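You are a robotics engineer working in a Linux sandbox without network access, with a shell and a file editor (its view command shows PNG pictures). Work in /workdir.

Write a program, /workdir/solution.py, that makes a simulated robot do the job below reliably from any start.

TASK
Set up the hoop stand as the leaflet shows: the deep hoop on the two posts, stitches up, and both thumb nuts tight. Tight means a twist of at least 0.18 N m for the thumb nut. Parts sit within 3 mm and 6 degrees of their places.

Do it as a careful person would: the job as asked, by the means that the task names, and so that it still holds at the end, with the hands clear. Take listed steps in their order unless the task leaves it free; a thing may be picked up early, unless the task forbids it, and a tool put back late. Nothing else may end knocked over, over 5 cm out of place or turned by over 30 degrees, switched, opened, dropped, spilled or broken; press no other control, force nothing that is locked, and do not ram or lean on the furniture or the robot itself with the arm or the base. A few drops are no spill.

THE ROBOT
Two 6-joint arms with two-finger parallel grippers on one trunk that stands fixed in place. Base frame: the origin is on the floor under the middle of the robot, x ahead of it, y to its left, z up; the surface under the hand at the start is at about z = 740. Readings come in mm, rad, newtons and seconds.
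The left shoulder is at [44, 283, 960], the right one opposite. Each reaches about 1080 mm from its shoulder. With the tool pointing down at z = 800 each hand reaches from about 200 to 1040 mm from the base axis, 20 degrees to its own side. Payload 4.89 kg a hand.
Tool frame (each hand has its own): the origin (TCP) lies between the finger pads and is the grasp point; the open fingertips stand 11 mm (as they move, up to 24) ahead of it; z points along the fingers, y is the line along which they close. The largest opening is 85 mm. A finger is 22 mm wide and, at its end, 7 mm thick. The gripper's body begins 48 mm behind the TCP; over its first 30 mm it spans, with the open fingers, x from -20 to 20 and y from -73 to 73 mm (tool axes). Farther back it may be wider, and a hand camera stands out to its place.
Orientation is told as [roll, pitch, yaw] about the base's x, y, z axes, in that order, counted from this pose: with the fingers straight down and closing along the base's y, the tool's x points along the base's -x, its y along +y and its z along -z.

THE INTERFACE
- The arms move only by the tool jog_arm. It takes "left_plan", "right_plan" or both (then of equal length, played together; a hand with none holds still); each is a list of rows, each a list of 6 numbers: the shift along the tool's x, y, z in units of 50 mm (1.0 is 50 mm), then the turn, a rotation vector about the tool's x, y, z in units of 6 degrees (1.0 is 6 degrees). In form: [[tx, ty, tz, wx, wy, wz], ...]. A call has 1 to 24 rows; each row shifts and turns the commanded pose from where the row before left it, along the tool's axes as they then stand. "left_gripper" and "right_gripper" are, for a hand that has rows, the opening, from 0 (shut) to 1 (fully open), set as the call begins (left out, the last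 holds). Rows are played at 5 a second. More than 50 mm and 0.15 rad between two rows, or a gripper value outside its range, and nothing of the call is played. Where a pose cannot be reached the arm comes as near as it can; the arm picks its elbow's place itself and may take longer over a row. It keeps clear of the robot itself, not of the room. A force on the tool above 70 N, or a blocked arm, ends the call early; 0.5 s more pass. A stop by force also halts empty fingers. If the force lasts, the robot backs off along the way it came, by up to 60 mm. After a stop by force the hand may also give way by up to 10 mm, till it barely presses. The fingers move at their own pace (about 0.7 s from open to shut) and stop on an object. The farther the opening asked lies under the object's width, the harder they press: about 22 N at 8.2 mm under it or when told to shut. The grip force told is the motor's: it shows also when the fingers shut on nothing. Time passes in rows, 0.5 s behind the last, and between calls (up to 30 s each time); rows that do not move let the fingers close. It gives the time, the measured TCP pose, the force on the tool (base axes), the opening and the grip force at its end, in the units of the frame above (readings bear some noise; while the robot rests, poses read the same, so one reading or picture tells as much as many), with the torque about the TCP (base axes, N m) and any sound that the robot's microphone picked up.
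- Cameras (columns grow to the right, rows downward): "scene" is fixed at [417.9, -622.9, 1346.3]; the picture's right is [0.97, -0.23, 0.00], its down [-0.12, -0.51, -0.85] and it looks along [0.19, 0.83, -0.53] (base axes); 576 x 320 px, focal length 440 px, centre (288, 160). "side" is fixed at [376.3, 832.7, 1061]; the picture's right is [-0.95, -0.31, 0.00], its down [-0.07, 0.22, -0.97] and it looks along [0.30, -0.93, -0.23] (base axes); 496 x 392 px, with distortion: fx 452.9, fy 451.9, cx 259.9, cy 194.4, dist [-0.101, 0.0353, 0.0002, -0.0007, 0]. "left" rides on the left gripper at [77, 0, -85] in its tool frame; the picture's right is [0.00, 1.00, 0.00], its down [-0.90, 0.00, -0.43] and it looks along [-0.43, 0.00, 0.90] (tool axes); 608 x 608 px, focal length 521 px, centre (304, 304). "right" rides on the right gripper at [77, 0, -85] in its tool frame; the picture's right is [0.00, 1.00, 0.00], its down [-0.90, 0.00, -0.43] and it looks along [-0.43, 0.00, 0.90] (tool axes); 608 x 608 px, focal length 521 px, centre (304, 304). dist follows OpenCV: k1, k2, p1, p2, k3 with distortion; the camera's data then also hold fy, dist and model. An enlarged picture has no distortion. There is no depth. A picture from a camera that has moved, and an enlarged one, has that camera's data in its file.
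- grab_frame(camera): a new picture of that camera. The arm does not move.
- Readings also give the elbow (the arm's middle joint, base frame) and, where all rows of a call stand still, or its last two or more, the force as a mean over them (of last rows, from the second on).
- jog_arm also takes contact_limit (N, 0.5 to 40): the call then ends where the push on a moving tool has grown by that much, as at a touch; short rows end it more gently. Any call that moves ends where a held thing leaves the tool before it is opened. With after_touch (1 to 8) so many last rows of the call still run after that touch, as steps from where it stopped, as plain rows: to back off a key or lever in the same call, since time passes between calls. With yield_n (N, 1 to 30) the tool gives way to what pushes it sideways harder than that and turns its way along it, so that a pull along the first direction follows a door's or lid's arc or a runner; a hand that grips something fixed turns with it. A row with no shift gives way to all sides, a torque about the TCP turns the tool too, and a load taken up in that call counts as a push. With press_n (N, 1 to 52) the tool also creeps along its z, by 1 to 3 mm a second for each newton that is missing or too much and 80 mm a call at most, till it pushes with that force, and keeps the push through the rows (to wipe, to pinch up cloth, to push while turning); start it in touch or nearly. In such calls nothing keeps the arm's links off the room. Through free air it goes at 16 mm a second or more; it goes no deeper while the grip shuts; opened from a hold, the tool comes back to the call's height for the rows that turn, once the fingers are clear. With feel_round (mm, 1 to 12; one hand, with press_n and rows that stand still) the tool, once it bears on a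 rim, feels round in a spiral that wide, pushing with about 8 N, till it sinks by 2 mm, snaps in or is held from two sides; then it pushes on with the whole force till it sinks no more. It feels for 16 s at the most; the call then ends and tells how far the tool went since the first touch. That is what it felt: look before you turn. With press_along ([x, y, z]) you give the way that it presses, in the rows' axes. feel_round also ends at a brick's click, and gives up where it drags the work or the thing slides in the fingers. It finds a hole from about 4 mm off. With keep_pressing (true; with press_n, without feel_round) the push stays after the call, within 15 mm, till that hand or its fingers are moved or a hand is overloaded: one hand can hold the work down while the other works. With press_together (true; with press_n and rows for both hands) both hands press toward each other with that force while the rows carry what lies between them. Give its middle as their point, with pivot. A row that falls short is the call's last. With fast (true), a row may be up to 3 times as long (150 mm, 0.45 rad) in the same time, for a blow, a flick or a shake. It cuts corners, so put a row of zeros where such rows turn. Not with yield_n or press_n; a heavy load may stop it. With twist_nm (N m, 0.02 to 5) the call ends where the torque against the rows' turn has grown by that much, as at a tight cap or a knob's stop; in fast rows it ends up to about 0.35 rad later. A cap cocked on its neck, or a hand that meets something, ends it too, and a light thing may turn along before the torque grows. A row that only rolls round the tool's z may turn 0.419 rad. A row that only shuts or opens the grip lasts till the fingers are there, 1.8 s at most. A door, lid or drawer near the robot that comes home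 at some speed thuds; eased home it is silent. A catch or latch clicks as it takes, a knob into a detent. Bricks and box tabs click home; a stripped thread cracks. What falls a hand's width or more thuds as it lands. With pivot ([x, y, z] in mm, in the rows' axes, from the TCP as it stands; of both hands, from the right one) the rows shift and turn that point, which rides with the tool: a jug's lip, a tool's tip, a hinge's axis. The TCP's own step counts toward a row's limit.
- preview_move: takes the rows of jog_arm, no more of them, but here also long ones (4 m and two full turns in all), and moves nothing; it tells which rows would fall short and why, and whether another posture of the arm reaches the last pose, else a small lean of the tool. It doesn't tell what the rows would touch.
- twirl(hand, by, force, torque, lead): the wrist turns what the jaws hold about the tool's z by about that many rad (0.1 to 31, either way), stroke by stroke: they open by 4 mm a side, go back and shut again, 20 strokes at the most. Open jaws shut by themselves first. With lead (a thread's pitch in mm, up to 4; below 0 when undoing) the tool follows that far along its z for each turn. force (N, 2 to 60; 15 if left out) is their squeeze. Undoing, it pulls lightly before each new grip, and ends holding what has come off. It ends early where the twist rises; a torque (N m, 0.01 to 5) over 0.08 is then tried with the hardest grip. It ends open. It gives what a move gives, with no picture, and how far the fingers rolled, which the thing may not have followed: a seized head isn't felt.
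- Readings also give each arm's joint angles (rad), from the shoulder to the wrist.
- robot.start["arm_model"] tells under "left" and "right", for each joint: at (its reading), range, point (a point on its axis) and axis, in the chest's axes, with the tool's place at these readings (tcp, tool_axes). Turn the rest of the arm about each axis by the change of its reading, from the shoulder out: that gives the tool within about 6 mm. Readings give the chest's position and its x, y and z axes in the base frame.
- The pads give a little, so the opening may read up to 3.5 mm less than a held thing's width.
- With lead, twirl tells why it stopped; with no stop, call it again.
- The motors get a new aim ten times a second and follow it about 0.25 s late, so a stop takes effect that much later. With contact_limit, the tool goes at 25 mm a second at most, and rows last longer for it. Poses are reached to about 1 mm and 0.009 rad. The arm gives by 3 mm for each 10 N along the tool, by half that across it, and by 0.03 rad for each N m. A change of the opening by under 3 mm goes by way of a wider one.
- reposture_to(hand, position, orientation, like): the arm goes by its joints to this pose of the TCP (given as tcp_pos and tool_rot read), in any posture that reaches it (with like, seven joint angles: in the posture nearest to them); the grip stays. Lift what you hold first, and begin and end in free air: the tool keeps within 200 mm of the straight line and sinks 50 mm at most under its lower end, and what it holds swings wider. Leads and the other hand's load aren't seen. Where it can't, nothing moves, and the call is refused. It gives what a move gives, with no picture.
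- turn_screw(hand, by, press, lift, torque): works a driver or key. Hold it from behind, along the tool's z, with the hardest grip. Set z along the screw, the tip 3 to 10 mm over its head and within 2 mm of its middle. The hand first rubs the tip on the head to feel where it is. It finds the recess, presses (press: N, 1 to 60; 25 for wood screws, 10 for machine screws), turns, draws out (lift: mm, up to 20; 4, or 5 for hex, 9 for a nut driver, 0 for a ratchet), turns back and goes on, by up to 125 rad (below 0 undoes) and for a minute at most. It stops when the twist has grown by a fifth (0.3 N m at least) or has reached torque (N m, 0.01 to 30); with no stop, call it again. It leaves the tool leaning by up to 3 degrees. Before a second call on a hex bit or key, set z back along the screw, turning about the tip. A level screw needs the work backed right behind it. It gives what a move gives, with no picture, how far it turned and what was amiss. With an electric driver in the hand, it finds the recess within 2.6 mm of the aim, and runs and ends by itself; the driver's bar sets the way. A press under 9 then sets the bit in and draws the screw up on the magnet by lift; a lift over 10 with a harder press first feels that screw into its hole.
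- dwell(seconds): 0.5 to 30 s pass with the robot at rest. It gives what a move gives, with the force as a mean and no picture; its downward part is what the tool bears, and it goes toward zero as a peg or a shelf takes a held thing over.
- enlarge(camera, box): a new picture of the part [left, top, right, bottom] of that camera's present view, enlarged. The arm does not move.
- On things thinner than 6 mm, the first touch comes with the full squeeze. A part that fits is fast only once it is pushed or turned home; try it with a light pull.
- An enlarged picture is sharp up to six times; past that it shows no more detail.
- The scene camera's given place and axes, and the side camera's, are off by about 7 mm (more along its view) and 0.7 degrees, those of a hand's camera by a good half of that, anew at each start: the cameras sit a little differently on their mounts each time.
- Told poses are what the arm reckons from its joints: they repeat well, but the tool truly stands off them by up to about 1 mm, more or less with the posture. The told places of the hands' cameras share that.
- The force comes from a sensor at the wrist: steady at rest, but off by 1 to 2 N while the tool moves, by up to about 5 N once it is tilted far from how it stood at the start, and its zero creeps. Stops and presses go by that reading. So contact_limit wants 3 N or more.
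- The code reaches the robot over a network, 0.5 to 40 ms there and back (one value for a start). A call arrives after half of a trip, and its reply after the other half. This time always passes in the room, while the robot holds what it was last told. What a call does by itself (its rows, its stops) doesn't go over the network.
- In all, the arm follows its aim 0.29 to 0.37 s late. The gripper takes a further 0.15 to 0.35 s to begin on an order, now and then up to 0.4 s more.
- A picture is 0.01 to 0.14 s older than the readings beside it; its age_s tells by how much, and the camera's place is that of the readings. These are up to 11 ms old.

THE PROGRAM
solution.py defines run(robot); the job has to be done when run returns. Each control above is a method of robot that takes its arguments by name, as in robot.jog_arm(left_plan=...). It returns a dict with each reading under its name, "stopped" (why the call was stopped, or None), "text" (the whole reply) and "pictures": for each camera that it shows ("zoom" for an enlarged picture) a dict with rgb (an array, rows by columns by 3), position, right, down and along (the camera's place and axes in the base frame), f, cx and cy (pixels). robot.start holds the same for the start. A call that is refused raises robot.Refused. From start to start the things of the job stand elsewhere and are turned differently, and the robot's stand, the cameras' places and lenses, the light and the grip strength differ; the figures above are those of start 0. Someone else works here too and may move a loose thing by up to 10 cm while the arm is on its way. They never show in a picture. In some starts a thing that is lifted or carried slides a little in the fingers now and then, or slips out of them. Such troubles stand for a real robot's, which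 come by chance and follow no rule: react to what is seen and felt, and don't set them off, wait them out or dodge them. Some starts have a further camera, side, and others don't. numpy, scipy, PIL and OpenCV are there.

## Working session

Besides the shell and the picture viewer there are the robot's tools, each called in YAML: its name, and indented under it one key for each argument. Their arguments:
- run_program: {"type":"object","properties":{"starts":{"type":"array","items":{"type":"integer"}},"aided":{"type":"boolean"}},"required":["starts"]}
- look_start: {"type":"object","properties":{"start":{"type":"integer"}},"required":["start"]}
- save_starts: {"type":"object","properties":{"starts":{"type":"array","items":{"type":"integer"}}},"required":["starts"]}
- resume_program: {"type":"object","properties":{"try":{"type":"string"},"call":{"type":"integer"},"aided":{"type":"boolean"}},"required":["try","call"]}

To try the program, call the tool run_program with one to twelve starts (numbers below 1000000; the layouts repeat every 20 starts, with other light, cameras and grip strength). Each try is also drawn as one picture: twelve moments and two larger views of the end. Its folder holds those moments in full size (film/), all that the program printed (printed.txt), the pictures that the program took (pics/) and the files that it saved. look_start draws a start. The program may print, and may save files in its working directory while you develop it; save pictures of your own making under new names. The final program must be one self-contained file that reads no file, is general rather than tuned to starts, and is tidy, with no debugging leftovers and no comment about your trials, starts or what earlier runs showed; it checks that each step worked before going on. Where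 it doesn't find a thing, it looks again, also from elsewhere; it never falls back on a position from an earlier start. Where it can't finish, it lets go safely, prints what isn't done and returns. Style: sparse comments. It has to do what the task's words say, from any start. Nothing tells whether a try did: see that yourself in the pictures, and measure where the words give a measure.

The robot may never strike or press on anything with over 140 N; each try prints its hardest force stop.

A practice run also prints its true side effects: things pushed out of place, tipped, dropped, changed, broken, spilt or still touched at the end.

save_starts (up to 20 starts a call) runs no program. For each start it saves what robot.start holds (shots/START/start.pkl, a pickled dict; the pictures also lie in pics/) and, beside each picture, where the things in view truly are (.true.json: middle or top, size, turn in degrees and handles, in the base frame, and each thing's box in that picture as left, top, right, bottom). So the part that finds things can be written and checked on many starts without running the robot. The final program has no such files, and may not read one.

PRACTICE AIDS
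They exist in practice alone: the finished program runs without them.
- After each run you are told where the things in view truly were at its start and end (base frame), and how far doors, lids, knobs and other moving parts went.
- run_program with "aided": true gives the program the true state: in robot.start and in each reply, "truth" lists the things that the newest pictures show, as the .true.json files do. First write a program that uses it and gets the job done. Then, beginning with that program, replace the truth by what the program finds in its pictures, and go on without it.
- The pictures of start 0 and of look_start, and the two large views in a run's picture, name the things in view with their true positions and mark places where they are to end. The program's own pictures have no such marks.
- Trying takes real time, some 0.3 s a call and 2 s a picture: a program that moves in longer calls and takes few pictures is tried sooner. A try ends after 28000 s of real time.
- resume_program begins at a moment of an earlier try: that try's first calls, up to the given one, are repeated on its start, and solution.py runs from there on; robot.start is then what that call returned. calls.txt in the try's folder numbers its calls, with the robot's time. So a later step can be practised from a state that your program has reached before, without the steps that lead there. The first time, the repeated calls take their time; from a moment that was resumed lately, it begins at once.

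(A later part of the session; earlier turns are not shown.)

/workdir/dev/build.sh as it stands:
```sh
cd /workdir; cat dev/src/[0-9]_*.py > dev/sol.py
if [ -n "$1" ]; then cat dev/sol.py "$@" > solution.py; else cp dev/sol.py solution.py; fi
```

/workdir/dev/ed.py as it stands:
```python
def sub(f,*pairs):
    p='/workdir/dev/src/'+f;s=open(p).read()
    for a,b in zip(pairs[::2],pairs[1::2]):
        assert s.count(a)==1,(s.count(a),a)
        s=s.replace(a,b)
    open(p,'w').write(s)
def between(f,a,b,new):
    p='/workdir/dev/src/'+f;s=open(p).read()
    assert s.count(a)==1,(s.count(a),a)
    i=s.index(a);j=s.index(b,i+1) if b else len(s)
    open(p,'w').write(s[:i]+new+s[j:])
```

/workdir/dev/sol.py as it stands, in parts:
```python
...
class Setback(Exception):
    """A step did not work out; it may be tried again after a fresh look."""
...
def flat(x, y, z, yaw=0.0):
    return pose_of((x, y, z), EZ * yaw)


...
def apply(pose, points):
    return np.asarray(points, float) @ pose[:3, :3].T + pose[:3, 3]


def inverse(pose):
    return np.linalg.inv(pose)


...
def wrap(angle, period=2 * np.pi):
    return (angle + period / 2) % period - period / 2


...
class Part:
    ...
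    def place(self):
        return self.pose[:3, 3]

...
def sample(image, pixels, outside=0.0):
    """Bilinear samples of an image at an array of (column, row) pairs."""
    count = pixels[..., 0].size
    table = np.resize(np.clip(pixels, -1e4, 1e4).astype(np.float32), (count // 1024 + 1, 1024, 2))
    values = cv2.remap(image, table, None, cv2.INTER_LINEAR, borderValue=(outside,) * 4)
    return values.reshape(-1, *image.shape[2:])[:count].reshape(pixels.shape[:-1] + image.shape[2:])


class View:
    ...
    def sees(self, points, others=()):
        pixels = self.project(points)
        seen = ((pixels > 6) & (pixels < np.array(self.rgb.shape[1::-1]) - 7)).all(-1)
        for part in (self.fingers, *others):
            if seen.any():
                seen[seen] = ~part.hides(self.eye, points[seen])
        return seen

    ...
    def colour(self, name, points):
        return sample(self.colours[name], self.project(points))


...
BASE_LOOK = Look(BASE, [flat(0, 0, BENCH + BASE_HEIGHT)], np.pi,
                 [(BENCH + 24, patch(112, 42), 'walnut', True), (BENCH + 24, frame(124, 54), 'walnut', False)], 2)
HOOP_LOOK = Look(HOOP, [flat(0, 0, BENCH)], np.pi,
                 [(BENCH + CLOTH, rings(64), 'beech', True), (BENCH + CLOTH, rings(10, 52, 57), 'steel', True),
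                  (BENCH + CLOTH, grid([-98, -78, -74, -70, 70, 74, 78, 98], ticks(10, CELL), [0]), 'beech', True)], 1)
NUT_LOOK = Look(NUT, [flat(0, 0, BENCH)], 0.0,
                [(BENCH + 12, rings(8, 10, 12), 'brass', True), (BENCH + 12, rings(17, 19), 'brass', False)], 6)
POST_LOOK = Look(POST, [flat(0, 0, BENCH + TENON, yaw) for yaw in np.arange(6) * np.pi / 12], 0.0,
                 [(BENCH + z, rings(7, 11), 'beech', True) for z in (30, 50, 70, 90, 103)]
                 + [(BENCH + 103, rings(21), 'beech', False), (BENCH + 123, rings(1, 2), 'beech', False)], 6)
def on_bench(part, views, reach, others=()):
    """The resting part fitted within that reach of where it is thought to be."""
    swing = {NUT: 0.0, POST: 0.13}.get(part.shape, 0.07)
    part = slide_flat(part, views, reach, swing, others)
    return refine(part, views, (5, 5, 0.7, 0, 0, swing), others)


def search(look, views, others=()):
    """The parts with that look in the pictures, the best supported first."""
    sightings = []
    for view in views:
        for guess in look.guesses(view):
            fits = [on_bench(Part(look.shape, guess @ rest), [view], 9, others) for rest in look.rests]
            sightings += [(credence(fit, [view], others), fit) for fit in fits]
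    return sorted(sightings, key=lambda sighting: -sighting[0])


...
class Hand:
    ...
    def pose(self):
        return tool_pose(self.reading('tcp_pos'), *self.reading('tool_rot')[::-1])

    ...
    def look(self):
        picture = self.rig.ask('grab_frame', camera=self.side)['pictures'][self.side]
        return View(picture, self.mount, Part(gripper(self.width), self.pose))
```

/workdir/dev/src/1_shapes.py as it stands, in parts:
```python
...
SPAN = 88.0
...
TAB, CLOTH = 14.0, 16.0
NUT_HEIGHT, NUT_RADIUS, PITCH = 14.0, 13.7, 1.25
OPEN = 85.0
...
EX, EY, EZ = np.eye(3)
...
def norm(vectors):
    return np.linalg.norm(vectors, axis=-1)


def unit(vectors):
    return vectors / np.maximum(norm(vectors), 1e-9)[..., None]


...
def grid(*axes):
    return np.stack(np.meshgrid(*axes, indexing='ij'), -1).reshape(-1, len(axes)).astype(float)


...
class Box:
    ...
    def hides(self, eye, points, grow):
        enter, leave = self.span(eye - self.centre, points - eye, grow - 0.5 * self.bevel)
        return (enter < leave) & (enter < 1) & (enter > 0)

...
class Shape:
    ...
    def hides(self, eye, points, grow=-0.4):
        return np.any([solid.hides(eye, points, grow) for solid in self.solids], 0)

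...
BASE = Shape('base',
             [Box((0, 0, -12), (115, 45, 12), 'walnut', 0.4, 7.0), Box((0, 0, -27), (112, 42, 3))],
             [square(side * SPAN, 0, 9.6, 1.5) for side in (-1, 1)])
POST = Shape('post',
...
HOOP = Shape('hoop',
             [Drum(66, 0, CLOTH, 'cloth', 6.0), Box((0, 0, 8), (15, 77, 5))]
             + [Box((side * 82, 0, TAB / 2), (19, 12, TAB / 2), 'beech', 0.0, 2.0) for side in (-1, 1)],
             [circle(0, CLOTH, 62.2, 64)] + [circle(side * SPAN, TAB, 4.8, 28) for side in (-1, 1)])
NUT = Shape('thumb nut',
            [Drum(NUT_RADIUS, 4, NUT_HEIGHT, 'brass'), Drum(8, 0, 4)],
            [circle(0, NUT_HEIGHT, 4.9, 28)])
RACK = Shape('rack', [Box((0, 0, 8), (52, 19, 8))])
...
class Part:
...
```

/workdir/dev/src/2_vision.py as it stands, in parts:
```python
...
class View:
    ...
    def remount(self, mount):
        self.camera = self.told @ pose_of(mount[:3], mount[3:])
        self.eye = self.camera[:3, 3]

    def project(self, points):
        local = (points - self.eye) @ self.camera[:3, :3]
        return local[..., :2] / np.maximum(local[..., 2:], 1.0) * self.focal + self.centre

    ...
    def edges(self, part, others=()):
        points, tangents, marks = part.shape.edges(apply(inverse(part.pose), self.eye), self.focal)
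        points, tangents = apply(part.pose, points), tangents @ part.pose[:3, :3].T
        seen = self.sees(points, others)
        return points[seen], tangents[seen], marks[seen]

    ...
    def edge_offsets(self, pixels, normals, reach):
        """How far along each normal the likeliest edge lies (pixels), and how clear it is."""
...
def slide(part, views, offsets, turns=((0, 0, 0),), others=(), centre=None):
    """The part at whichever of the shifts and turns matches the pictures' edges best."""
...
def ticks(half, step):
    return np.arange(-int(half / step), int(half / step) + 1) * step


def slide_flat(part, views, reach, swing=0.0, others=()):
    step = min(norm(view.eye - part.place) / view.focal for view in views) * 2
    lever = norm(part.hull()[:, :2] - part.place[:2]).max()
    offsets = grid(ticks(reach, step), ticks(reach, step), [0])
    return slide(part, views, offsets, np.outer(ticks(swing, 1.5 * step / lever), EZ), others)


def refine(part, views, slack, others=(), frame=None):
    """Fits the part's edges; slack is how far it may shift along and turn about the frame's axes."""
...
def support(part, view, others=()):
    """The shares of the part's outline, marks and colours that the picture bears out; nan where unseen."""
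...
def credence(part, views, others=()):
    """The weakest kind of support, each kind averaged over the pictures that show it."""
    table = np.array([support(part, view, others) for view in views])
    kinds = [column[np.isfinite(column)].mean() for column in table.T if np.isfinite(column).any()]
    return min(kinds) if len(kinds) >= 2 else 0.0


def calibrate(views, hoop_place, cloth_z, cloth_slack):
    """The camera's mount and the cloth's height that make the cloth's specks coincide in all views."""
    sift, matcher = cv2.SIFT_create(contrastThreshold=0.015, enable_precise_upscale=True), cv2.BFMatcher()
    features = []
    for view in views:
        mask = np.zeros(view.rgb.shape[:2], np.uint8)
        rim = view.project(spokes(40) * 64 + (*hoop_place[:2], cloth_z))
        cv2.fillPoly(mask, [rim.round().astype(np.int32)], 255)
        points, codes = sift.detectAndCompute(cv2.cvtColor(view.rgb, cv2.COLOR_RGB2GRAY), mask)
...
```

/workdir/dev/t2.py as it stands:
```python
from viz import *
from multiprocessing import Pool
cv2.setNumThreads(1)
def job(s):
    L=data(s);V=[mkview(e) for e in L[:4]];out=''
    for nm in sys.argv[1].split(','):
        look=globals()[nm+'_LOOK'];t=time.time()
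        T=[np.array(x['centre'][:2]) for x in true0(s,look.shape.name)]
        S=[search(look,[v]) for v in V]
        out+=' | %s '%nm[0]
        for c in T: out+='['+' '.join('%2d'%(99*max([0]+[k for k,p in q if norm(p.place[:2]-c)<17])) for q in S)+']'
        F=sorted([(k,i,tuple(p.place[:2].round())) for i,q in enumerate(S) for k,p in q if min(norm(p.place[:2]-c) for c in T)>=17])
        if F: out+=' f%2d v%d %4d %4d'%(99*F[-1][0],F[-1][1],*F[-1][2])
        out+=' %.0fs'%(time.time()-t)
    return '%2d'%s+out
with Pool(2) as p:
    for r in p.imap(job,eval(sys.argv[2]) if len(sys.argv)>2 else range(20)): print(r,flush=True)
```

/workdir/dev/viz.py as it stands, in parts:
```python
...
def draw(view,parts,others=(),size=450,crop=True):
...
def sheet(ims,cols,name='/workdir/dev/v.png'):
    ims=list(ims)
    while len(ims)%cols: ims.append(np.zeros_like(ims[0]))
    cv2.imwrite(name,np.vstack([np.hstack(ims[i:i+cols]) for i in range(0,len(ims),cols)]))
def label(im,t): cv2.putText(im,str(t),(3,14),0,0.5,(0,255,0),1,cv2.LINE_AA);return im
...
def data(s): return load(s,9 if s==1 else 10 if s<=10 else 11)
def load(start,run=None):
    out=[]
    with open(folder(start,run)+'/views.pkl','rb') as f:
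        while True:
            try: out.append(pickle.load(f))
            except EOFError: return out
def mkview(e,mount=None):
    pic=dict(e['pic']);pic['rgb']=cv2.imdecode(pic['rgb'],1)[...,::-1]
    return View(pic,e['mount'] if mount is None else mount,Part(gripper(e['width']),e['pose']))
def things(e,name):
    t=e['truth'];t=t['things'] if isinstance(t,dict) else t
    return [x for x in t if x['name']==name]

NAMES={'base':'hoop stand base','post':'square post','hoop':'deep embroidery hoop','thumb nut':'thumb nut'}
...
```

```bash
cd /workdir/dev; python3 - <<'E'
from ed import *
sub('3_search.py',"""    return refine(part, views, (5, 5, 0.7, 0, 0, swing), others)""",
"""    rough = not all(view.calibrated for view in views)
    return refine(part, views, (5, 5, 6, 0.01, 0.01, swing) if rough else (5, 5, 0.5, 0, 0, swing), others)""",
"[view], 9, others)","[view], 7 + look.size / 10, others)")
sub('2_vision.py',"""        self.eye = self.camera[:3, 3]
""","""        self.eye, self.calibrated = self.camera[:3, 3], np.any(mount)
""")
s=open('src/2_vision.py').read()
open('sift_cal.py','w').write('from viz import *\n'+s[s.index('def calibrate('):].replace('def calibrate(','def sift_calibrate('))
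between('2_vision.py','def calibrate(',None,'''def calibrate(views, fits, height, others=()):
    """The camera mount under which a level part at that height, fitted in each view alone, is in one place."""
    sightings = []
    for view, fit in zip(views, fits):
        points, tangents, _ = view.edges(fit, others)
        pixels, normals = view.project(points), view.normals(points, tangents)
        offsets, clear = view.edge_offsets(pixels, normals, 2.5)
        sightings.append((view, apply(inverse(fit.pose), points), pixels + offsets[:, None] * normals,
                          normals * np.sqrt(clear / (1 + (offsets / 0.8) ** 2))[:, None]))
    yaws = [fit.yaw - wrap(fit.yaw - fits[0].yaw, np.pi) for fit in fits]

    def misfit(x):
        gaps = []
        for (view, points, pixels, normals), yaw, wobble in zip(sightings, yaws, x[10:].reshape(-1, 6)):
            view.remount(x[:6] + wobble)
            gaps.extend(((view.project(apply(flat(*x[6:9], yaw + x[9]), points)) - pixels) * normals).sum(1))
        return np.r_[gaps, (x - start) / slack]

    slack = np.r_[[3] * 3, [0.006] * 3, 50, 50, 0.7, 1, ([0.15] * 3 + [0.0005] * 3) * len(views)]
    start = np.r_[np.zeros(6), fits[0].place[:2], height, 0, np.zeros(6 * len(views))]
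    x = least_squares(misfit, start, x_scale=slack).x
    if np.abs((x - start) / slack).max() > 5:
        raise Setback('the pictures taken to calibrate the camera disagree')
    return x[:6]
''')
E
sh build.sh; export OMP_NUM_THREADS=1 OPENBLAS_NUM_THREADS=1; python3 t2.py BASE,HOOP
cat > t3.py <<'E'
from viz import *
from sift_cal import sift_calibrate
from multiprocessing import Pool
import sol
cv2.setNumThreads(1)
_ls=sol.least_squares
def ls(*a,**k):
    global X
    r=_ls(*a,**k);X=r;return r
sol.least_squares=ls
K=np.array([1,1,1,1e3,1e3,1e3])
def f(a): return ' '.join('%5.1f'%v for v in a)
def job(s):
    L=data(s);out='%2d'%s;res={}
    for side,look,ii,z in(('left',HOOP_LOOK,range(4,9),740),('right',BASE_LOOK,range(10,15),770)):
        V=[mkview(L[i]) for i in ii]
        S=[(search(look,[v])+[(0,None)])[0] for v in V]
        out+=' | '+' '.join('%2d'%(99*k) for k,_ in S)
        W=[v for v,(k,p) in zip(V,S) if k>.6];F=[p for k,p in S if k>.6]
        try:
            m=calibrate(W,F,z);res[side]=m
            out+=' m'+f(m*K)+' z%5.1f w%.1f'%(X.x[8]-z,np.abs(X.fun[-6*len(W):]).max())
        except Setback as e: out+=' FAIL'
        if side=='left':
            [v.remount(np.zeros(6)) for v in V]
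            try: m2,z2=sift_calibrate(V,F[0].place,756,.7);out+=' d'+f((m2-m)*K);res['sift']=m2
            except Setback as e: out+=' sift fail'
    return out,res
with Pool(2) as p:
    R=[]
    for o,r in p.imap(job,range(20)): print(o,flush=True);R.append(r)
pickle.dump(R,open('mounts.pkl','wb'))
E
python3 t3.py
```

```text
 0 | B [ 0 97  0 95] f49 v2  730   53 3s | H [93  0 93  0] f22 v1  693 -231 4s
 1 | B [84 77  0 76] f47 v0  561   21 3s | H [93  0 93  0] f17 v1  550 -229 4s
 2 | B [83 78 85 83] f47 v1  695   32 3s | H [69  0 73  0] f18 v1  617 -183 4s
 3 | B [ 0 84  0 94] f18 v0  608  350 3s | H [73  0 74  0] f17 v3  585 -272 4s
 4 | B [91 78  0 94] f20 v2  938  249 3s | H [78  0 89  0] f19 v1  513 -170 4s
 5 | B [ 0 89  0 91] f18 v2  864   20 3s | H [87  0 77  0] f32 v1  728 -279 4s
 6 | B [ 0 70 89 74] f47 v2  807   24 3s | H [93  0 88  0] f20 v3  722 -227 3s
 7 | B [ 0 84  0 88] f15 v0  622  364 3s | H [90 92 76  0] f18 v3  632 -272 3s
 8 | B [ 0 92  0 85] f11 v2  642  355 3s | H [88  0 81  0] f21 v1  525   64 3s
 9 | B [ 0 88  0 87] f16 v3  597  -24 2s | H [91  0 94  0] f16 v1  507  109 3s
10 | B [ 0 96  0 86] f19 v2  641  356 3s | H [88  0 86 95] f22 v1  547   51 3s
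11 | B [86 88 61 88] f38 v0  655   33 3s | H [90  0 91  0] f28 v3  589 -164 4s
12 | B [59 76 89 82] f30 v2  653   70 3s | H [82  0 87  0] f22 v3  692 -221 4s
13 | B [ 0 95  0 86] f18 v2  724   25 3s | H [77  0 72  0] f21 v1  565 -272 4s
14 | B [91 77 92 80] 3s | H [69  0  0  0] f18 v3  713 -272 4s
15 | B [ 0 75 89 82] f47 v0  771   57 3s | H [85  0 93  0] f23 v3  591 -276 4s
16 | B [ 0 94  0 85] f14 v0  662  345 3s | H [86  0 88  0] f19 v3  648 -276 4s
17 | B [ 0 90  0 90] f14 v0  705  344 3s | H [73  0 82  0] f26 v3  696 -277 4s
18 | B [82 73 92 77] f41 v0  624  -15 3s | H [86  0 92  0] f23 v1  591 -230 4s
19 | B [ 0 81  0 86] f15 v0  716  358 3s | H [82  0 76 94] f11 v1  490    5 4s
 0 | 92 92 94 94 88 m -4.2   0.4   1.3   2.5   7.1  -1.0 z -0.2 w0.9 d -0.0  -0.4   0.8  -1.0  -0.1  -0.7 | 83 86 48 75 81 m -2.6   1.2   1.9   5.9   6.2   1.2 z  2.7 w3.8
 1 | 91 93 77 82 92 m  0.5   1.2  -2.7  -6.1   9.5  -4.3 z  0.2 w1.0 d -0.0  -0.3   1.7  -0.6  -0.2  -0.8 | 88 79 90 82 89 m -1.7   0.0   3.3   6.4  -4.9  -2.5 z  0.2 w1.7
 2 | 44 89 59 56 47 m  0.3 -10.8 -11.2   7.2   7.7  13.6 z -0.4 w2.5 d -1.0  12.2   4.3  -9.6  -9.5 -13.7 | 84 90 85 80 89 m -1.9   3.6   5.6  -1.6   7.9  -7.3 z  0.6 w0.7
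 3 | 90 93 73 82 93 m -2.0   1.3  -0.6   0.2  -0.1  -6.6 z  0.1 w0.5 d  0.0  -0.3   0.9  -0.6  -0.2  -0.2 | 88 89 90 72 85 m -1.8   0.6   0.4   2.4  -2.4  -4.9 z  1.0 w2.4
 4 | 91 92 76 85 92 m  4.1  -2.9  -0.5   0.8   6.6  -5.2 z -0.3 w1.0 d -0.2  -0.2   1.2  -0.4   0.1  -1.9 | 89 81 91 62 88 FAIL
 5 | 90 93 75 91 92 m  3.0  -0.6   0.0  -0.6   5.5   1.4 z -0.6 w0.9 d -0.2  -0.8   1.7  -2.0   0.3  -0.7 | 77 77 78 93 91 m -0.7  -1.0   1.9   1.5  -6.0   1.3 z  0.5 w0.7
 6 | 86 71 91 91 94 m  2.0   1.2   0.2  -0.8  -6.0  -2.5 z -0.8 w1.1 d  0.2  -0.1   0.7  -0.2  -0.4   0.2 | 81 78 82 88 84 m -5.7  -1.4  -0.4   9.8   0.5  12.4 z -0.2 w1.1
 7 | 92 93 95 92 87 m -0.2  -0.1   0.7  -7.4   4.0  -2.2 z  0.1 w1.2 d  0.1  -0.3   1.2  -0.8  -0.1   1.0 | 92 83 83 85 85 m -3.7   2.2   5.7   4.2   1.3 -10.3 z  0.4 w1.3
 8 | 89 92 46 90 54 m  1.0   2.4  -5.3  -0.5   3.8  -0.7 z -0.0 w0.3 d -0.1  -0.2   1.0  -0.8   0.2  -1.7 | 83 89 58 58 64 m  1.5   1.6  -4.5  -3.2  -9.5   0.9 z -0.4 w1.0
 9 | 93 92 89 95 93 m  1.3  -0.6  -4.3  -1.1  -2.0   6.3 z -0.2 w0.8 d -0.1  -0.3   0.7  -0.9   0.2   0.0 | 90 81 74 90 90 m -1.6  -0.9   2.5   4.9  -4.2  -7.9 z  0.4 w1.1
10 | 92 91 91 92 95 m  2.8  -1.2  -3.4  -2.8   1.1   3.8 z -0.5 w1.1 d -0.1  -0.3   0.9  -1.1   0.3  -1.3 | 79 86 55 93 86 m  2.9  -2.2  -5.6  -0.3  -1.2  -1.9 z -0.1 w0.7
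11 | 91 93 73 82 93 m -0.6   2.3  -2.7   2.4  -3.9   7.0 z  0.1 w2.0 d -0.1  -1.0   1.1  -2.4   0.2   0.5 | 82 88 89 48 84 m -5.4   2.7  -6.5   0.2  -3.4  12.8 z -0.3 w0.8
12 | 91 93 91 95 94 m  0.8   4.6  -1.6   3.9  -1.9  -1.2 z -0.7 w0.7 d  0.0  -0.2   0.8  -0.7  -0.1  -0.2 | 82 87 82 69 70 m -2.7   1.6  -4.7   7.6  -6.6  -5.0 z -0.9 w0.7
13 | 89 94 73 80 92 m -5.0   1.7  -0.9  -7.9   2.2   2.5 z -0.3 w2.1 d -0.3   0.2   1.1   0.6   0.7  -2.7 | 83 90 86 83 83 m  0.7  -1.5  -2.1  -2.1  -6.9   4.0 z  0.5 w0.8
14 | 76 91 38 49 49 m  1.8   1.0   7.9   6.8  -4.0  -2.8 z  0.4 w0.2 d  0.1  -0.3   1.2   0.7  -1.6  -6.9 | 87 92 38 48 66 m  4.2   3.2  -6.8   7.5 -16.1   7.0 z -0.7 w2.9
15 | 91 93 80 72 44 m  1.7  -1.8   3.7   4.8  -7.1   6.7 z  0.4 w1.0 d  0.2  -1.2   1.1  -2.4  -1.3  -4.3 | 87 92 71 48 69 m  1.0   3.6  -8.3   7.7   0.7 -11.8 z -1.1 w3.1
16 | 93 94 67 91 92 m  3.4  -3.8  -6.4  -1.5  -1.3  -1.5 z -0.2 w0.6 d -0.1  -0.3   1.3  -0.7   0.2  -0.3 | 74 86 87 73 73 m -0.6   0.6   5.5   9.7   0.6  -3.2 z  1.0 w2.4multiprocessing.pool.RemoteTraceback: 
"""
Traceback (most recent call last):
  File "/workdir/dev/t3.py", line 21, in job
    m=calibrate(W,F,z);res[side]=m
  File "/workdir/dev/sol.py", line 511, in calibrate
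    start = np.r_[np.zeros(6), fits[0].place[:2], height, 0, np.zeros(6 * len(views))]
                               ~~~~^^^
IndexError: list index out of range
"""

The above exception was the direct cause of the following exception:

Traceback (most recent call last):
  File "/workdir/dev/t3.py", line 31, in <module>
    for o,r in p.imap(job,range(20)): print(o,flush=True);R.append(r)
               ~~~~~~^^^^^^^^^^^^^^^
IndexError: list index out of range
```

```bash
cd /workdir/dev; export OMP_NUM_THREADS=1 OPENBLAS_NUM_THREADS=1; cat > t4.py <<'E'
from viz import *
ims=[]
for a in sys.argv[1:]:
    s,i,nm=a.split(':');v=mkview(data(int(s))[int(i)]);S=search(globals()[nm+'_LOOK'],[v])
    ims.append(label(draw(v,[p for k,p in S[:1]],size=370),a+(' %s'%support(S[0][1],v) if S else '')))
sheet(ims,4)
E
python3 t4.py 17:4:HOOP 17:6:HOOP 2:4:HOOP 8:6:HOOP 14:6:HOOP 15:8:HOOP 0:12:BASE 4:13:BASE 8:12:BASE 11:13:BASE 14:12:BASE 15:13:BASE
```

```text
(no output)
```

View /workdir/dev/v.png

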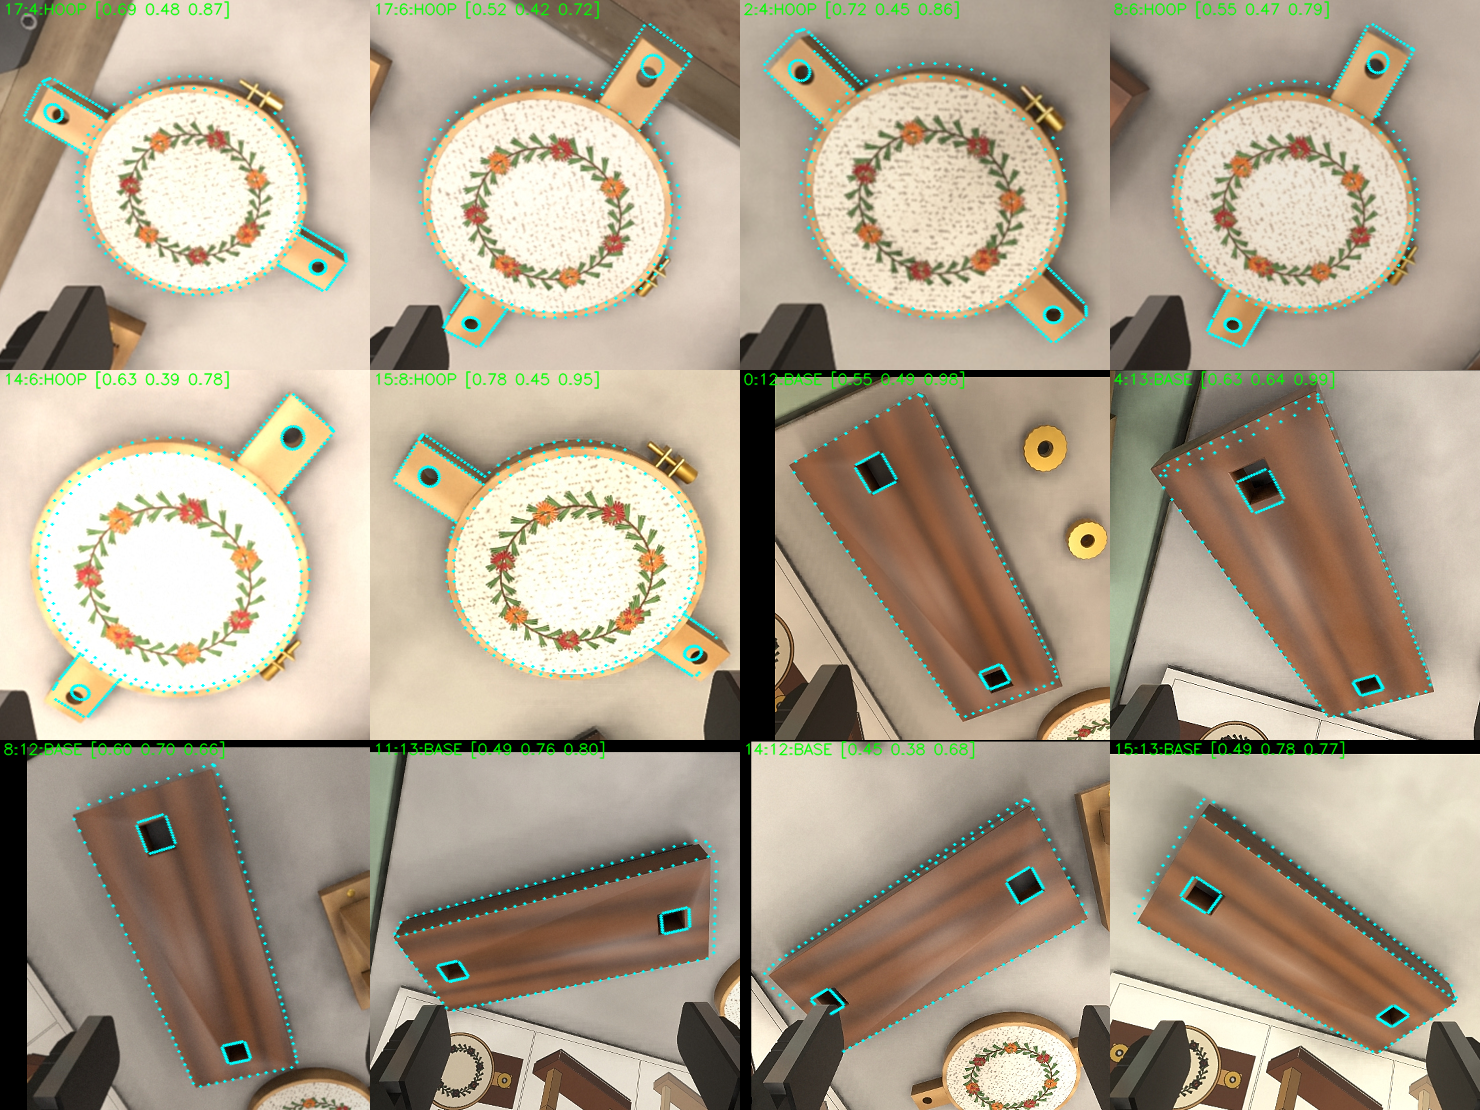

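```bash
cd /workdir/dev; export OMP_NUM_THREADS=1 OPENBLAS_NUM_THREADS=1; python3 - <<'E'
from ed import *
between('3_search.py',"    rough = not all","\n\ndef search",'''    if views[0].calibrated:
        return refine(part, views, (5, 5, 0.5, 0, 0, swing), others)
    axes = np.array([EX, EY, unit(views[0].eye - part.place)])
    part = slide(part, views, grid(ticks(7, 1), ticks(7, 1), ticks(15, 2.5)) @ axes, others=others)
    return refine(slide_flat(part, views, 2, swing / 2, others), views, (5, 5, 5, 0.02, 0.02, swing), others)
''')
E
sh build.sh; python3 t3.py
```

```text
 0 | 92 93 94 94 88 m -4.2   0.4   1.3   2.6   7.1  -0.9 z -0.2 w0.9 d  0.0  -0.4   0.8  -1.0  -0.1  -0.8 | 83 86 82 91 92 m -1.7  -1.6   5.4  -0.2   4.0  -0.5 z  0.6 w0.5
 1 | 91 93 77 82 93 m  0.5   1.2  -2.7  -6.1   9.6  -4.3 z  0.2 w1.0 d  0.0  -0.3   1.7  -0.6  -0.2  -0.9 | 88 79 90 82 89 m -1.7   0.1   3.3   6.6  -5.0  -2.6 z  0.2 w1.8
 2 | 91 90 89 96 92 m -0.6   2.0  -7.6  -1.1  -1.7   1.3 z -0.4 w1.1 d -0.0  -0.6   0.7  -1.4  -0.0  -1.4 | 84 90 86 84 89 m -1.9   3.6   5.5  -1.5   7.9  -7.3 z  0.6 w0.7
 3 | 91 93 73 82 93 m -1.9   1.3  -0.6   0.1  -0.2  -6.7 z  0.1 w0.5 d -0.0  -0.3   0.9  -0.6  -0.2  -0.1 | 88 89 90 77 85 m -1.7   0.9   0.2   3.3  -2.7  -4.7 z  1.1 w2.8
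 4 | 92 92 75 85 92 m  4.0  -2.9  -0.5   0.8   6.8  -5.2 z -0.2 w1.0 d -0.2  -0.2   1.2  -0.4  -0.0  -1.9 | 89 81 89 72 89 m -1.1  -1.3   6.3   4.9   0.4  -3.0 z  0.5 w0.9
 5 | 90 93 75 91 92 m  3.0  -0.6   0.0  -0.6   5.5   1.4 z -0.6 w0.9 d -0.2  -0.8   1.7  -2.0   0.3  -0.8 | 67 77 78 93 91 m -0.6  -0.9   1.9   2.1  -6.7   2.0 z  0.4 w0.6
 6 | 89 71 92 90 94 m  2.0   1.2   0.2  -0.8  -6.0  -2.6 z -0.8 w1.1 d  0.1  -0.1   0.7  -0.3  -0.4   0.2 | 81 78 85 88 84 m -5.6  -1.2  -0.4  10.3   0.4  12.6 z -0.2 w1.4
 7 | 92 91 95 92 88 m -0.2  -0.1   0.7  -7.5   4.1  -2.1 z  0.1 w1.2 d  0.0  -0.3   1.1  -0.8  -0.0   0.7 | 94 83 83 86 85 m -3.7   2.4   5.6   4.5   1.4 -10.4 z  0.5 w1.5
 8 | 89 92 92 91 91 m  1.1   2.4  -5.1  -0.5   3.4  -0.7 z -0.2 w0.7 d -0.2  -0.2   0.8  -0.8   0.5  -1.7 | 83 90 78 82 92 m  0.7   3.8  -5.6   3.2  -7.5  -2.3 z -0.1 w1.4
 9 | 93 92 89 95 93 m  1.3  -0.5  -4.3  -1.0  -2.0   6.4 z -0.2 w0.8 d -0.1  -0.3   0.7  -1.0   0.2  -0.0 | 90 81 74 90 91 m -1.6  -0.9   2.5   5.0  -4.2  -8.1 z  0.4 w1.0
10 | 92 91 91 92 95 m  2.8  -1.2  -3.4  -2.8   1.1   3.8 z -0.5 w1.1 d -0.2  -0.4   1.0  -1.3   0.4  -1.6 | 79 86 80 94 86 m  3.4  -2.2  -5.5  -0.1  -2.0  -0.0 z -0.2 w0.7
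11 | 92 93 74 82 93 m -0.6   2.3  -2.7   2.4  -3.9   6.9 z  0.1 w2.0 d -0.1  -1.0   1.1  -2.5   0.2   0.6 | 82 90 90 92 85 m -5.7   2.4  -6.8  -0.7  -2.6  13.4 z  0.0 w1.0
12 | 91 92 92 95 93 m  0.8   4.6  -1.6   3.9  -1.9  -1.2 z -0.7 w0.7 d  0.0  -0.2   0.8  -0.6  -0.1  -0.2 | 82 91 82 69 73 m -2.7   1.7  -4.7   7.9  -6.7  -5.2 z -0.9 w0.9
13 | 90 94 73 80 92 m -5.0   1.6  -0.8  -8.0   2.2   2.4 z -0.3 w2.1 d -0.3   0.3   1.1   0.7   0.7  -2.6 | 83 90 86 82 81 m  0.7  -1.5  -2.1  -2.0  -6.9   4.0 z  0.5 w0.8
14 | 76 90 77 77 86 m  1.5   0.4   9.0   6.0  -4.1  -7.2 z -0.4 w1.0 d  0.3   0.3   0.1   1.5  -1.6  -2.4 | 87 92 88 86 94 m -0.1   1.8  -7.6   2.9  -6.2  -0.8 z -0.4 w0.6
15 | 91 93 79 83 94 m  1.6  -2.4   4.0   3.4  -7.2   4.7 z  0.2 w1.0 d  0.3  -0.6   0.8  -1.0  -1.3  -2.3 | 87 93 85 74 90 m  1.7   2.2 -10.0   2.9  -0.3  -4.8 z -0.2 w0.7
16 | 93 94 69 91 92 m  3.6  -3.8  -6.4  -1.4  -1.7  -1.1 z -0.2 w0.6 d -0.2  -0.3   1.3  -0.8   0.6  -0.7 | 74 87 87 95 88 m -0.3  -0.6   7.1   7.1  -0.1  -0.9 z -0.0 w0.9
17 | 91 88 75 84 89 m -0.0  -0.3 -12.3   0.1   4.5   5.2 z -0.4 w0.7 d -0.4   0.1   1.0   0.4   0.8  -2.2 | 80 87 87 88 90 m  1.3   2.6  -2.5  -1.5  -2.3   6.7 z -0.0 w1.4
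18 | 92 93 84 95 90 m  0.8   4.7  -2.0   7.7   4.1   6.8 z -0.5 w3.1 sift fail | 83 83 85 77 86 m  1.3   0.2   2.6   3.1  -7.6  -3.1 z  0.5 w1.5
19 | 90 93 74 80 95 m -5.3  -1.2   4.0   0.2  -0.8  -1.6 z -0.1 w0.7 d  0.0  -0.5   0.5  -0.9   0.1   0.6 | 84 92 85 82 89 m  1.4   1.0  -2.0   0.1  -4.0   2.0 z -0.3 w1.0
```

```bash
cd /workdir/dev; export OMP_NUM_THREADS=1 OPENBLAS_NUM_THREADS=1; cat > t5.py <<'E'
# regress the model's dimensions from the edge residuals
from viz import *
import collections
M=pickle.load(open('mounts.pkl','rb'))
def fam(shape,p,t,mark):
    if abs(t[2])>.9:
        if shape in(HOOP,NUT) and norm(p[:2])<67 or norm(p[:2])<5: return [('side r%.1f'%norm(p[:2]),unit(p*(1,1,0)))]
        return [('vert %d x'%round(abs(p[:2]).max()),EX*np.sign(p[0])),('vert %d y'%round(abs(p[:2]).max()),EY*np.sign(p[1]))]
    c=np.zeros(3)
    if mark and abs(p[0])>70: c=EX*SPAN*np.sign(p[0])
    n=np.cross(t,EZ);n*=np.sign(n@(p-c));k='%s r%.0f z%.0f'%('mark' if mark else 'edge',n@(p-c),p[2])
    return [(k+' dr',n),(k+' dz',EZ)]
for nm in sys.argv[1:]:
    look=globals()[nm+'_LOOK'];keys={};H=np.zeros((80,80));g=np.zeros(80);cnt=collections.Counter();good=collections.Counter()
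    for s in range(20):
        L=data(s)
        for i in {'HOOP':range(4,9),'BASE':range(10,15),'NUT':range(4,17),'POST':range(4,17)}[nm]:
            v=mkview(L[i],M[s][L[i]['side']])
            for x in things(L[i],NAMES[look.shape.name]):
                yaw=np.radians(x['yaw']);c=np.array(x['centre'])
                p=Part(look.shape,flat(c[0],c[1],0,yaw)@look.rests[0]@flat(0,-5.5*(nm=='HOOP'),0))
                oth=[Part(RACK,flat(c[0],c[1],740,np.pi/2))] if nm=='POST' else []
                if len(v.edges(p,oth)[0])<60: continue
                p=on_bench(p,[v],3,oth)
                if credence(p,[v],oth)<.5: continue
                P,T,mk=v.edges(p,oth);px=v.project(P);N=v.normals(P,T);off,cl=v.edge_offsets(px,N,3)
                w=cl/(1+(off/1.2)**2)
                rate=lambda m,P=P,px=px,N=N:((v.project(P+1e-3*m)-px)*N).sum(-1)*1e3
                A=np.stack([rate(a) for a in np.eye(3)]+[rate(np.cross(a,P-p.place)) for a in np.eye(3)],1)
                B=np.zeros((len(P),80));R=p.pose[:3,:3]
                for j,(a,b,m) in enumerate(zip(apply(inverse(p.pose),P),T@R,mk)):
                    for k,d in fam(look.shape,a,b,m):
                        B[j,keys.setdefault(k,len(keys))]=A[j,:3]@(R@d);cnt[k]+=1;good[k]+=abs(off[j])<1 and cl[j]>.2
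                sl=np.array([5,5,5,.02,.02,.1]) if nm in('HOOP','BASE') else np.array([5,5,.02,1e-5,1e-5,.1])
                S=np.linalg.inv(A.T@(A*w[:,None])+np.diag(1/sl**2));AB=A.T@(B*w[:,None])
                H+=B.T@(B*w[:,None])-AB.T@S@AB;g+=B.T@(w*off)-AB.T@S@(A.T@(w*off))
    x=np.linalg.solve(H+np.eye(80)*10,g)
    print(nm,'; '.join('%s %.2f (%d %d%%)'%(k,x[j],cnt[k],100*good[k]/cnt[k]) if not k.endswith('dz') else 'dz %.2f'%x[j] for k,j in sorted(keys.items()) if cnt[k]>150))
E
(python3 t5.py HOOP NUT &  python3 t5.py BASE POST; wait)
```

```text
BASE edge r115 z-0 dr -0.12 (2011 98%); dz 0.31; edge r115 z-24 dr -0.56 (252 66%); dz 0.00; edge r45 z-0 dr -0.08 (5175 99%); dz 0.17; edge r45 z-24 dr -0.45 (2496 78%); dz 0.30; mark r10 z-0 dr -0.08 (2303 98%); dz -0.26; mark r10 z0 dr -0.08 (6454 97%); dz -0.27; vert 115 x -0.26 (546 96%); vert 115 y -0.13 (546 96%)
POST edge r12 z1 dr -0.01 (1456 91%); dz 0.09; edge r12 z84 dr -0.03 (1398 93%); dz 0.43; mark r3 z107 dr -0.00 (1318 98%); dz 0.35; side r3.9 0.04 (1536 88%); vert 12 x -0.05 (6285 90%); vert 12 y -0.03 (6285 90%)
HOOP edge r101 z0 dr -0.34 (349 89%); dz 0.01; edge r101 z14 dr -0.04 (1779 100%); dz 0.30; edge r12 z-0 dr -0.49 (462 72%); dz -0.39; edge r12 z0 dr -0.47 (2535 78%); dz -0.43; edge r12 z14 dr -0.07 (4236 99%); dz 0.34; edge r66 z-0 dr -0.20 (244 78%); dz -0.35; edge r66 z0 dr -0.24 (1459 81%); dz -0.63; edge r66 z16 dr 0.03 (5103 97%); dz 0.22; mark r5 z14 dr -0.15 (5465 99%); dz 0.46; mark r62 z16 dr -0.25 (6400 99%); dz 0.39; vert 101 x -0.24 (1158 94%); vert 101 y -0.13 (1158 94%)
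NUT edge r14 z14 dr -0.28 (4851 95%); dz 0.24; edge r14 z4 dr -0.24 (3825 79%); dz 0.43; mark r5 z14 dr -0.18 (5494 89%); dz 0.27; side r13.7 -0.37 (1374 62%)
```

```bash
cd /workdir/dev; export OMP_NUM_THREADS=1 OPENBLAS_NUM_THREADS=1; python3 - <<'E'
from ed import *
sub('1_shapes.py',"14.0, 13.7, 1.25","14.0, 13.5, 1.25","'walnut', 0.4, 7.0","'walnut', 0.0, 7.0","0, 9.6, 1.5","0, 9.5, 1.5","62.2, 64","62, 64","TAB, 4.8, 28","TAB, 4.7, 28","NUT_HEIGHT, 4.9, 28","NUT_HEIGHT, 4.7, 28")
E
sh build.sh; sed -i "s/if side=='left':/if 0:/" t3.py; python3 t3.py | cut -c1-200 | awk '{print $1,$(NF-1),$NF}' | tr '\n' ';'; cat > t6.py <<'E'
from viz import *
import sol
M=pickle.load(open('mounts.pkl','rb'))
_c=cv2.cvtColor
class CV:
    def __getattr__(s,k): return getattr(cv2,k)
    def cvtColor(s,a,b):
        global HSV
        HSV=_c(a,b);HSV[...,0]=wrap(HSV[...,0],360.);return HSV
sol.cv2=CV()
print()
for s in range(20):
    L=data(s);acc={}
    for i in range(0,17):
        v=mkview(L[i],M[s][L[i]['side']])
        for look in (BASE_LOOK,POST_LOOK,NUT_LOOK):
            for x in things(L[i],NAMES[look.shape.name]):
                c=x['centre'];p=Part(look.shape,flat(c[0],c[1],0,np.radians(x['yaw']))@look.rests[0])
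                sk=p.shape.skins[0];sk=apply(p.pose,sk[~p.shape.hides(apply(inverse(p.pose),v.eye),sk,-.05)]);sk=sk[v.sees(sk)]
                if look is NUT_LOOK: sk=sk[norm(sk[:,:2]-c[:2])>7]
                if len(sk)>8: acc.setdefault(look.shape.name,[]).append((sample(HSV,v.project(sk)),v.colour(p.shape.solids[0].colour,sk).mean()))
    o='%2d'%s
    for k,a in acc.items():
        h=np.vstack([b for b,_ in a]);q=np.percentile(h,[7,93],axis=0)
        o+=' |%s h%d-%d s%d-%d v%d-%d min%d'%(k[0],*q[:,0],*q[:,1]*100,*q[:,2]*100,100*np.percentile([b for _,b in a],15))
    print(o)
E
python3 t6.py
```

```text
0 0.6 w0.7;1 0.1 w1.8;2 0.5 w0.7;3 1.1 w2.8;4 0.5 w1.1;5 0.4 w0.5;6 -0.3 w1.0;7 0.3 w1.3;8 -0.1 w1.7;9 0.5 w1.4;10 -0.3 w0.7;11 -0.0 w1.0;12 -0.9 w1.0;13 0.5 w1.0;14 -0.3 w0.7;15 -0.4 w0.8;16 -0.1 w1.0;17 -0.0 w1.2;18 0.5 w1.6;19 -0.3 w1.0;
 0 |b h13-23 s18-48 v33-81 min88 |p h23-33 s32-55 v59-99 min82 |t h4-73 s9-61 v61-147 min60
 1 |b h17-25 s12-46 v41-78 min76 |p h29-34 s31-53 v62-104 min89 |t h-146-60 s9-59 v60-142 min69
 2 |b h15-24 s7-47 v38-76 min76 |p h30-34 s31-52 v67-107 min94 |t h24-73 s9-61 v65-129 min79
 3 |b h14-23 s8-46 v37-79 min79 |p h29-34 s32-51 v63-98 min94 |t h32-70 s10-56 v62-135 min63
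 4 |b h16-24 s10-48 v35-79 min70 |p h29-34 s29-52 v57-100 min90 |t h-144-69 s12-59 v52-129 min87
 5 |b h13-23 s12-45 v37-81 min82 |p h29-34 s28-51 v63-103 min90 |t h35-74 s11-61 v63-134 min67
 6 |b h17-26 s16-48 v35-76 min76 |p h29-34 s28-51 v60-105 min88 |t h-32-60 s5-58 v61-136 min65
 7 |p h29-34 s30-52 v65-106 min92 |t h31-74 s9-61 v61-138 min38 |b h15-24 s16-46 v38-79 min74
 8 |b h15-23 s16-44 v36-81 min81 |p h28-34 s31-52 v63-107 min90 |t h6-65 s9-59 v65-138 min50
 9 |b h17-24 s13-46 v40-83 min78 |p h29-34 s25-53 v61-107 min90 |t h36-57 s16-65 v61-130 min77
10 |p h28-33 s31-53 v55-101 min95 |t h0-71 s10-59 v57-146 min58 |b h15-23 s11-48 v33-81 min81
11 |b h15-23 s11-45 v37-79 min79 |p h30-34 s31-51 v66-104 min95 |t h32-68 s10-60 v58-135 min73
12 |b h15-23 s11-44 v35-81 min78 |p h29-34 s32-53 v57-102 min92 |t h38-64 s22-62 v60-124 min87
13 |b h17-22 s15-46 v36-80 min86 |p h29-34 s30-50 v68-106 min91 |t h35-64 s20-59 v61-134 min78
14 |b h16-23 s16-46 v38-82 min82 |p h28-34 s30-53 v61-100 min92 |t h37-68 s12-61 v68-126 min82
15 |b h19-23 s16-47 v35-79 min87 |p h30-34 s27-52 v61-105 min90 |t h32-69 s11-59 v61-121 min69
16 |p h29-33 s31-51 v63-105 min95 |t h35-61 s12-63 v60-140 min81 |b h16-23 s8-47 v32-80 min80
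17 |b h17-23 s7-46 v34-80 min74 |p h29-34 s28-51 v60-102 min92 |t h30-70 s7-61 v63-128 min69
18 |b h17-24 s16-46 v40-82 min83 |p h30-34 s34-52 v65-99 min95 |t h35-59 s12-64 v64-131 min78
19 |p h29-34 s33-54 v63-107 min94 |b h17-25 s14-47 v37-81 min72 |t h37-52 s26-66 v68-129 min91
```

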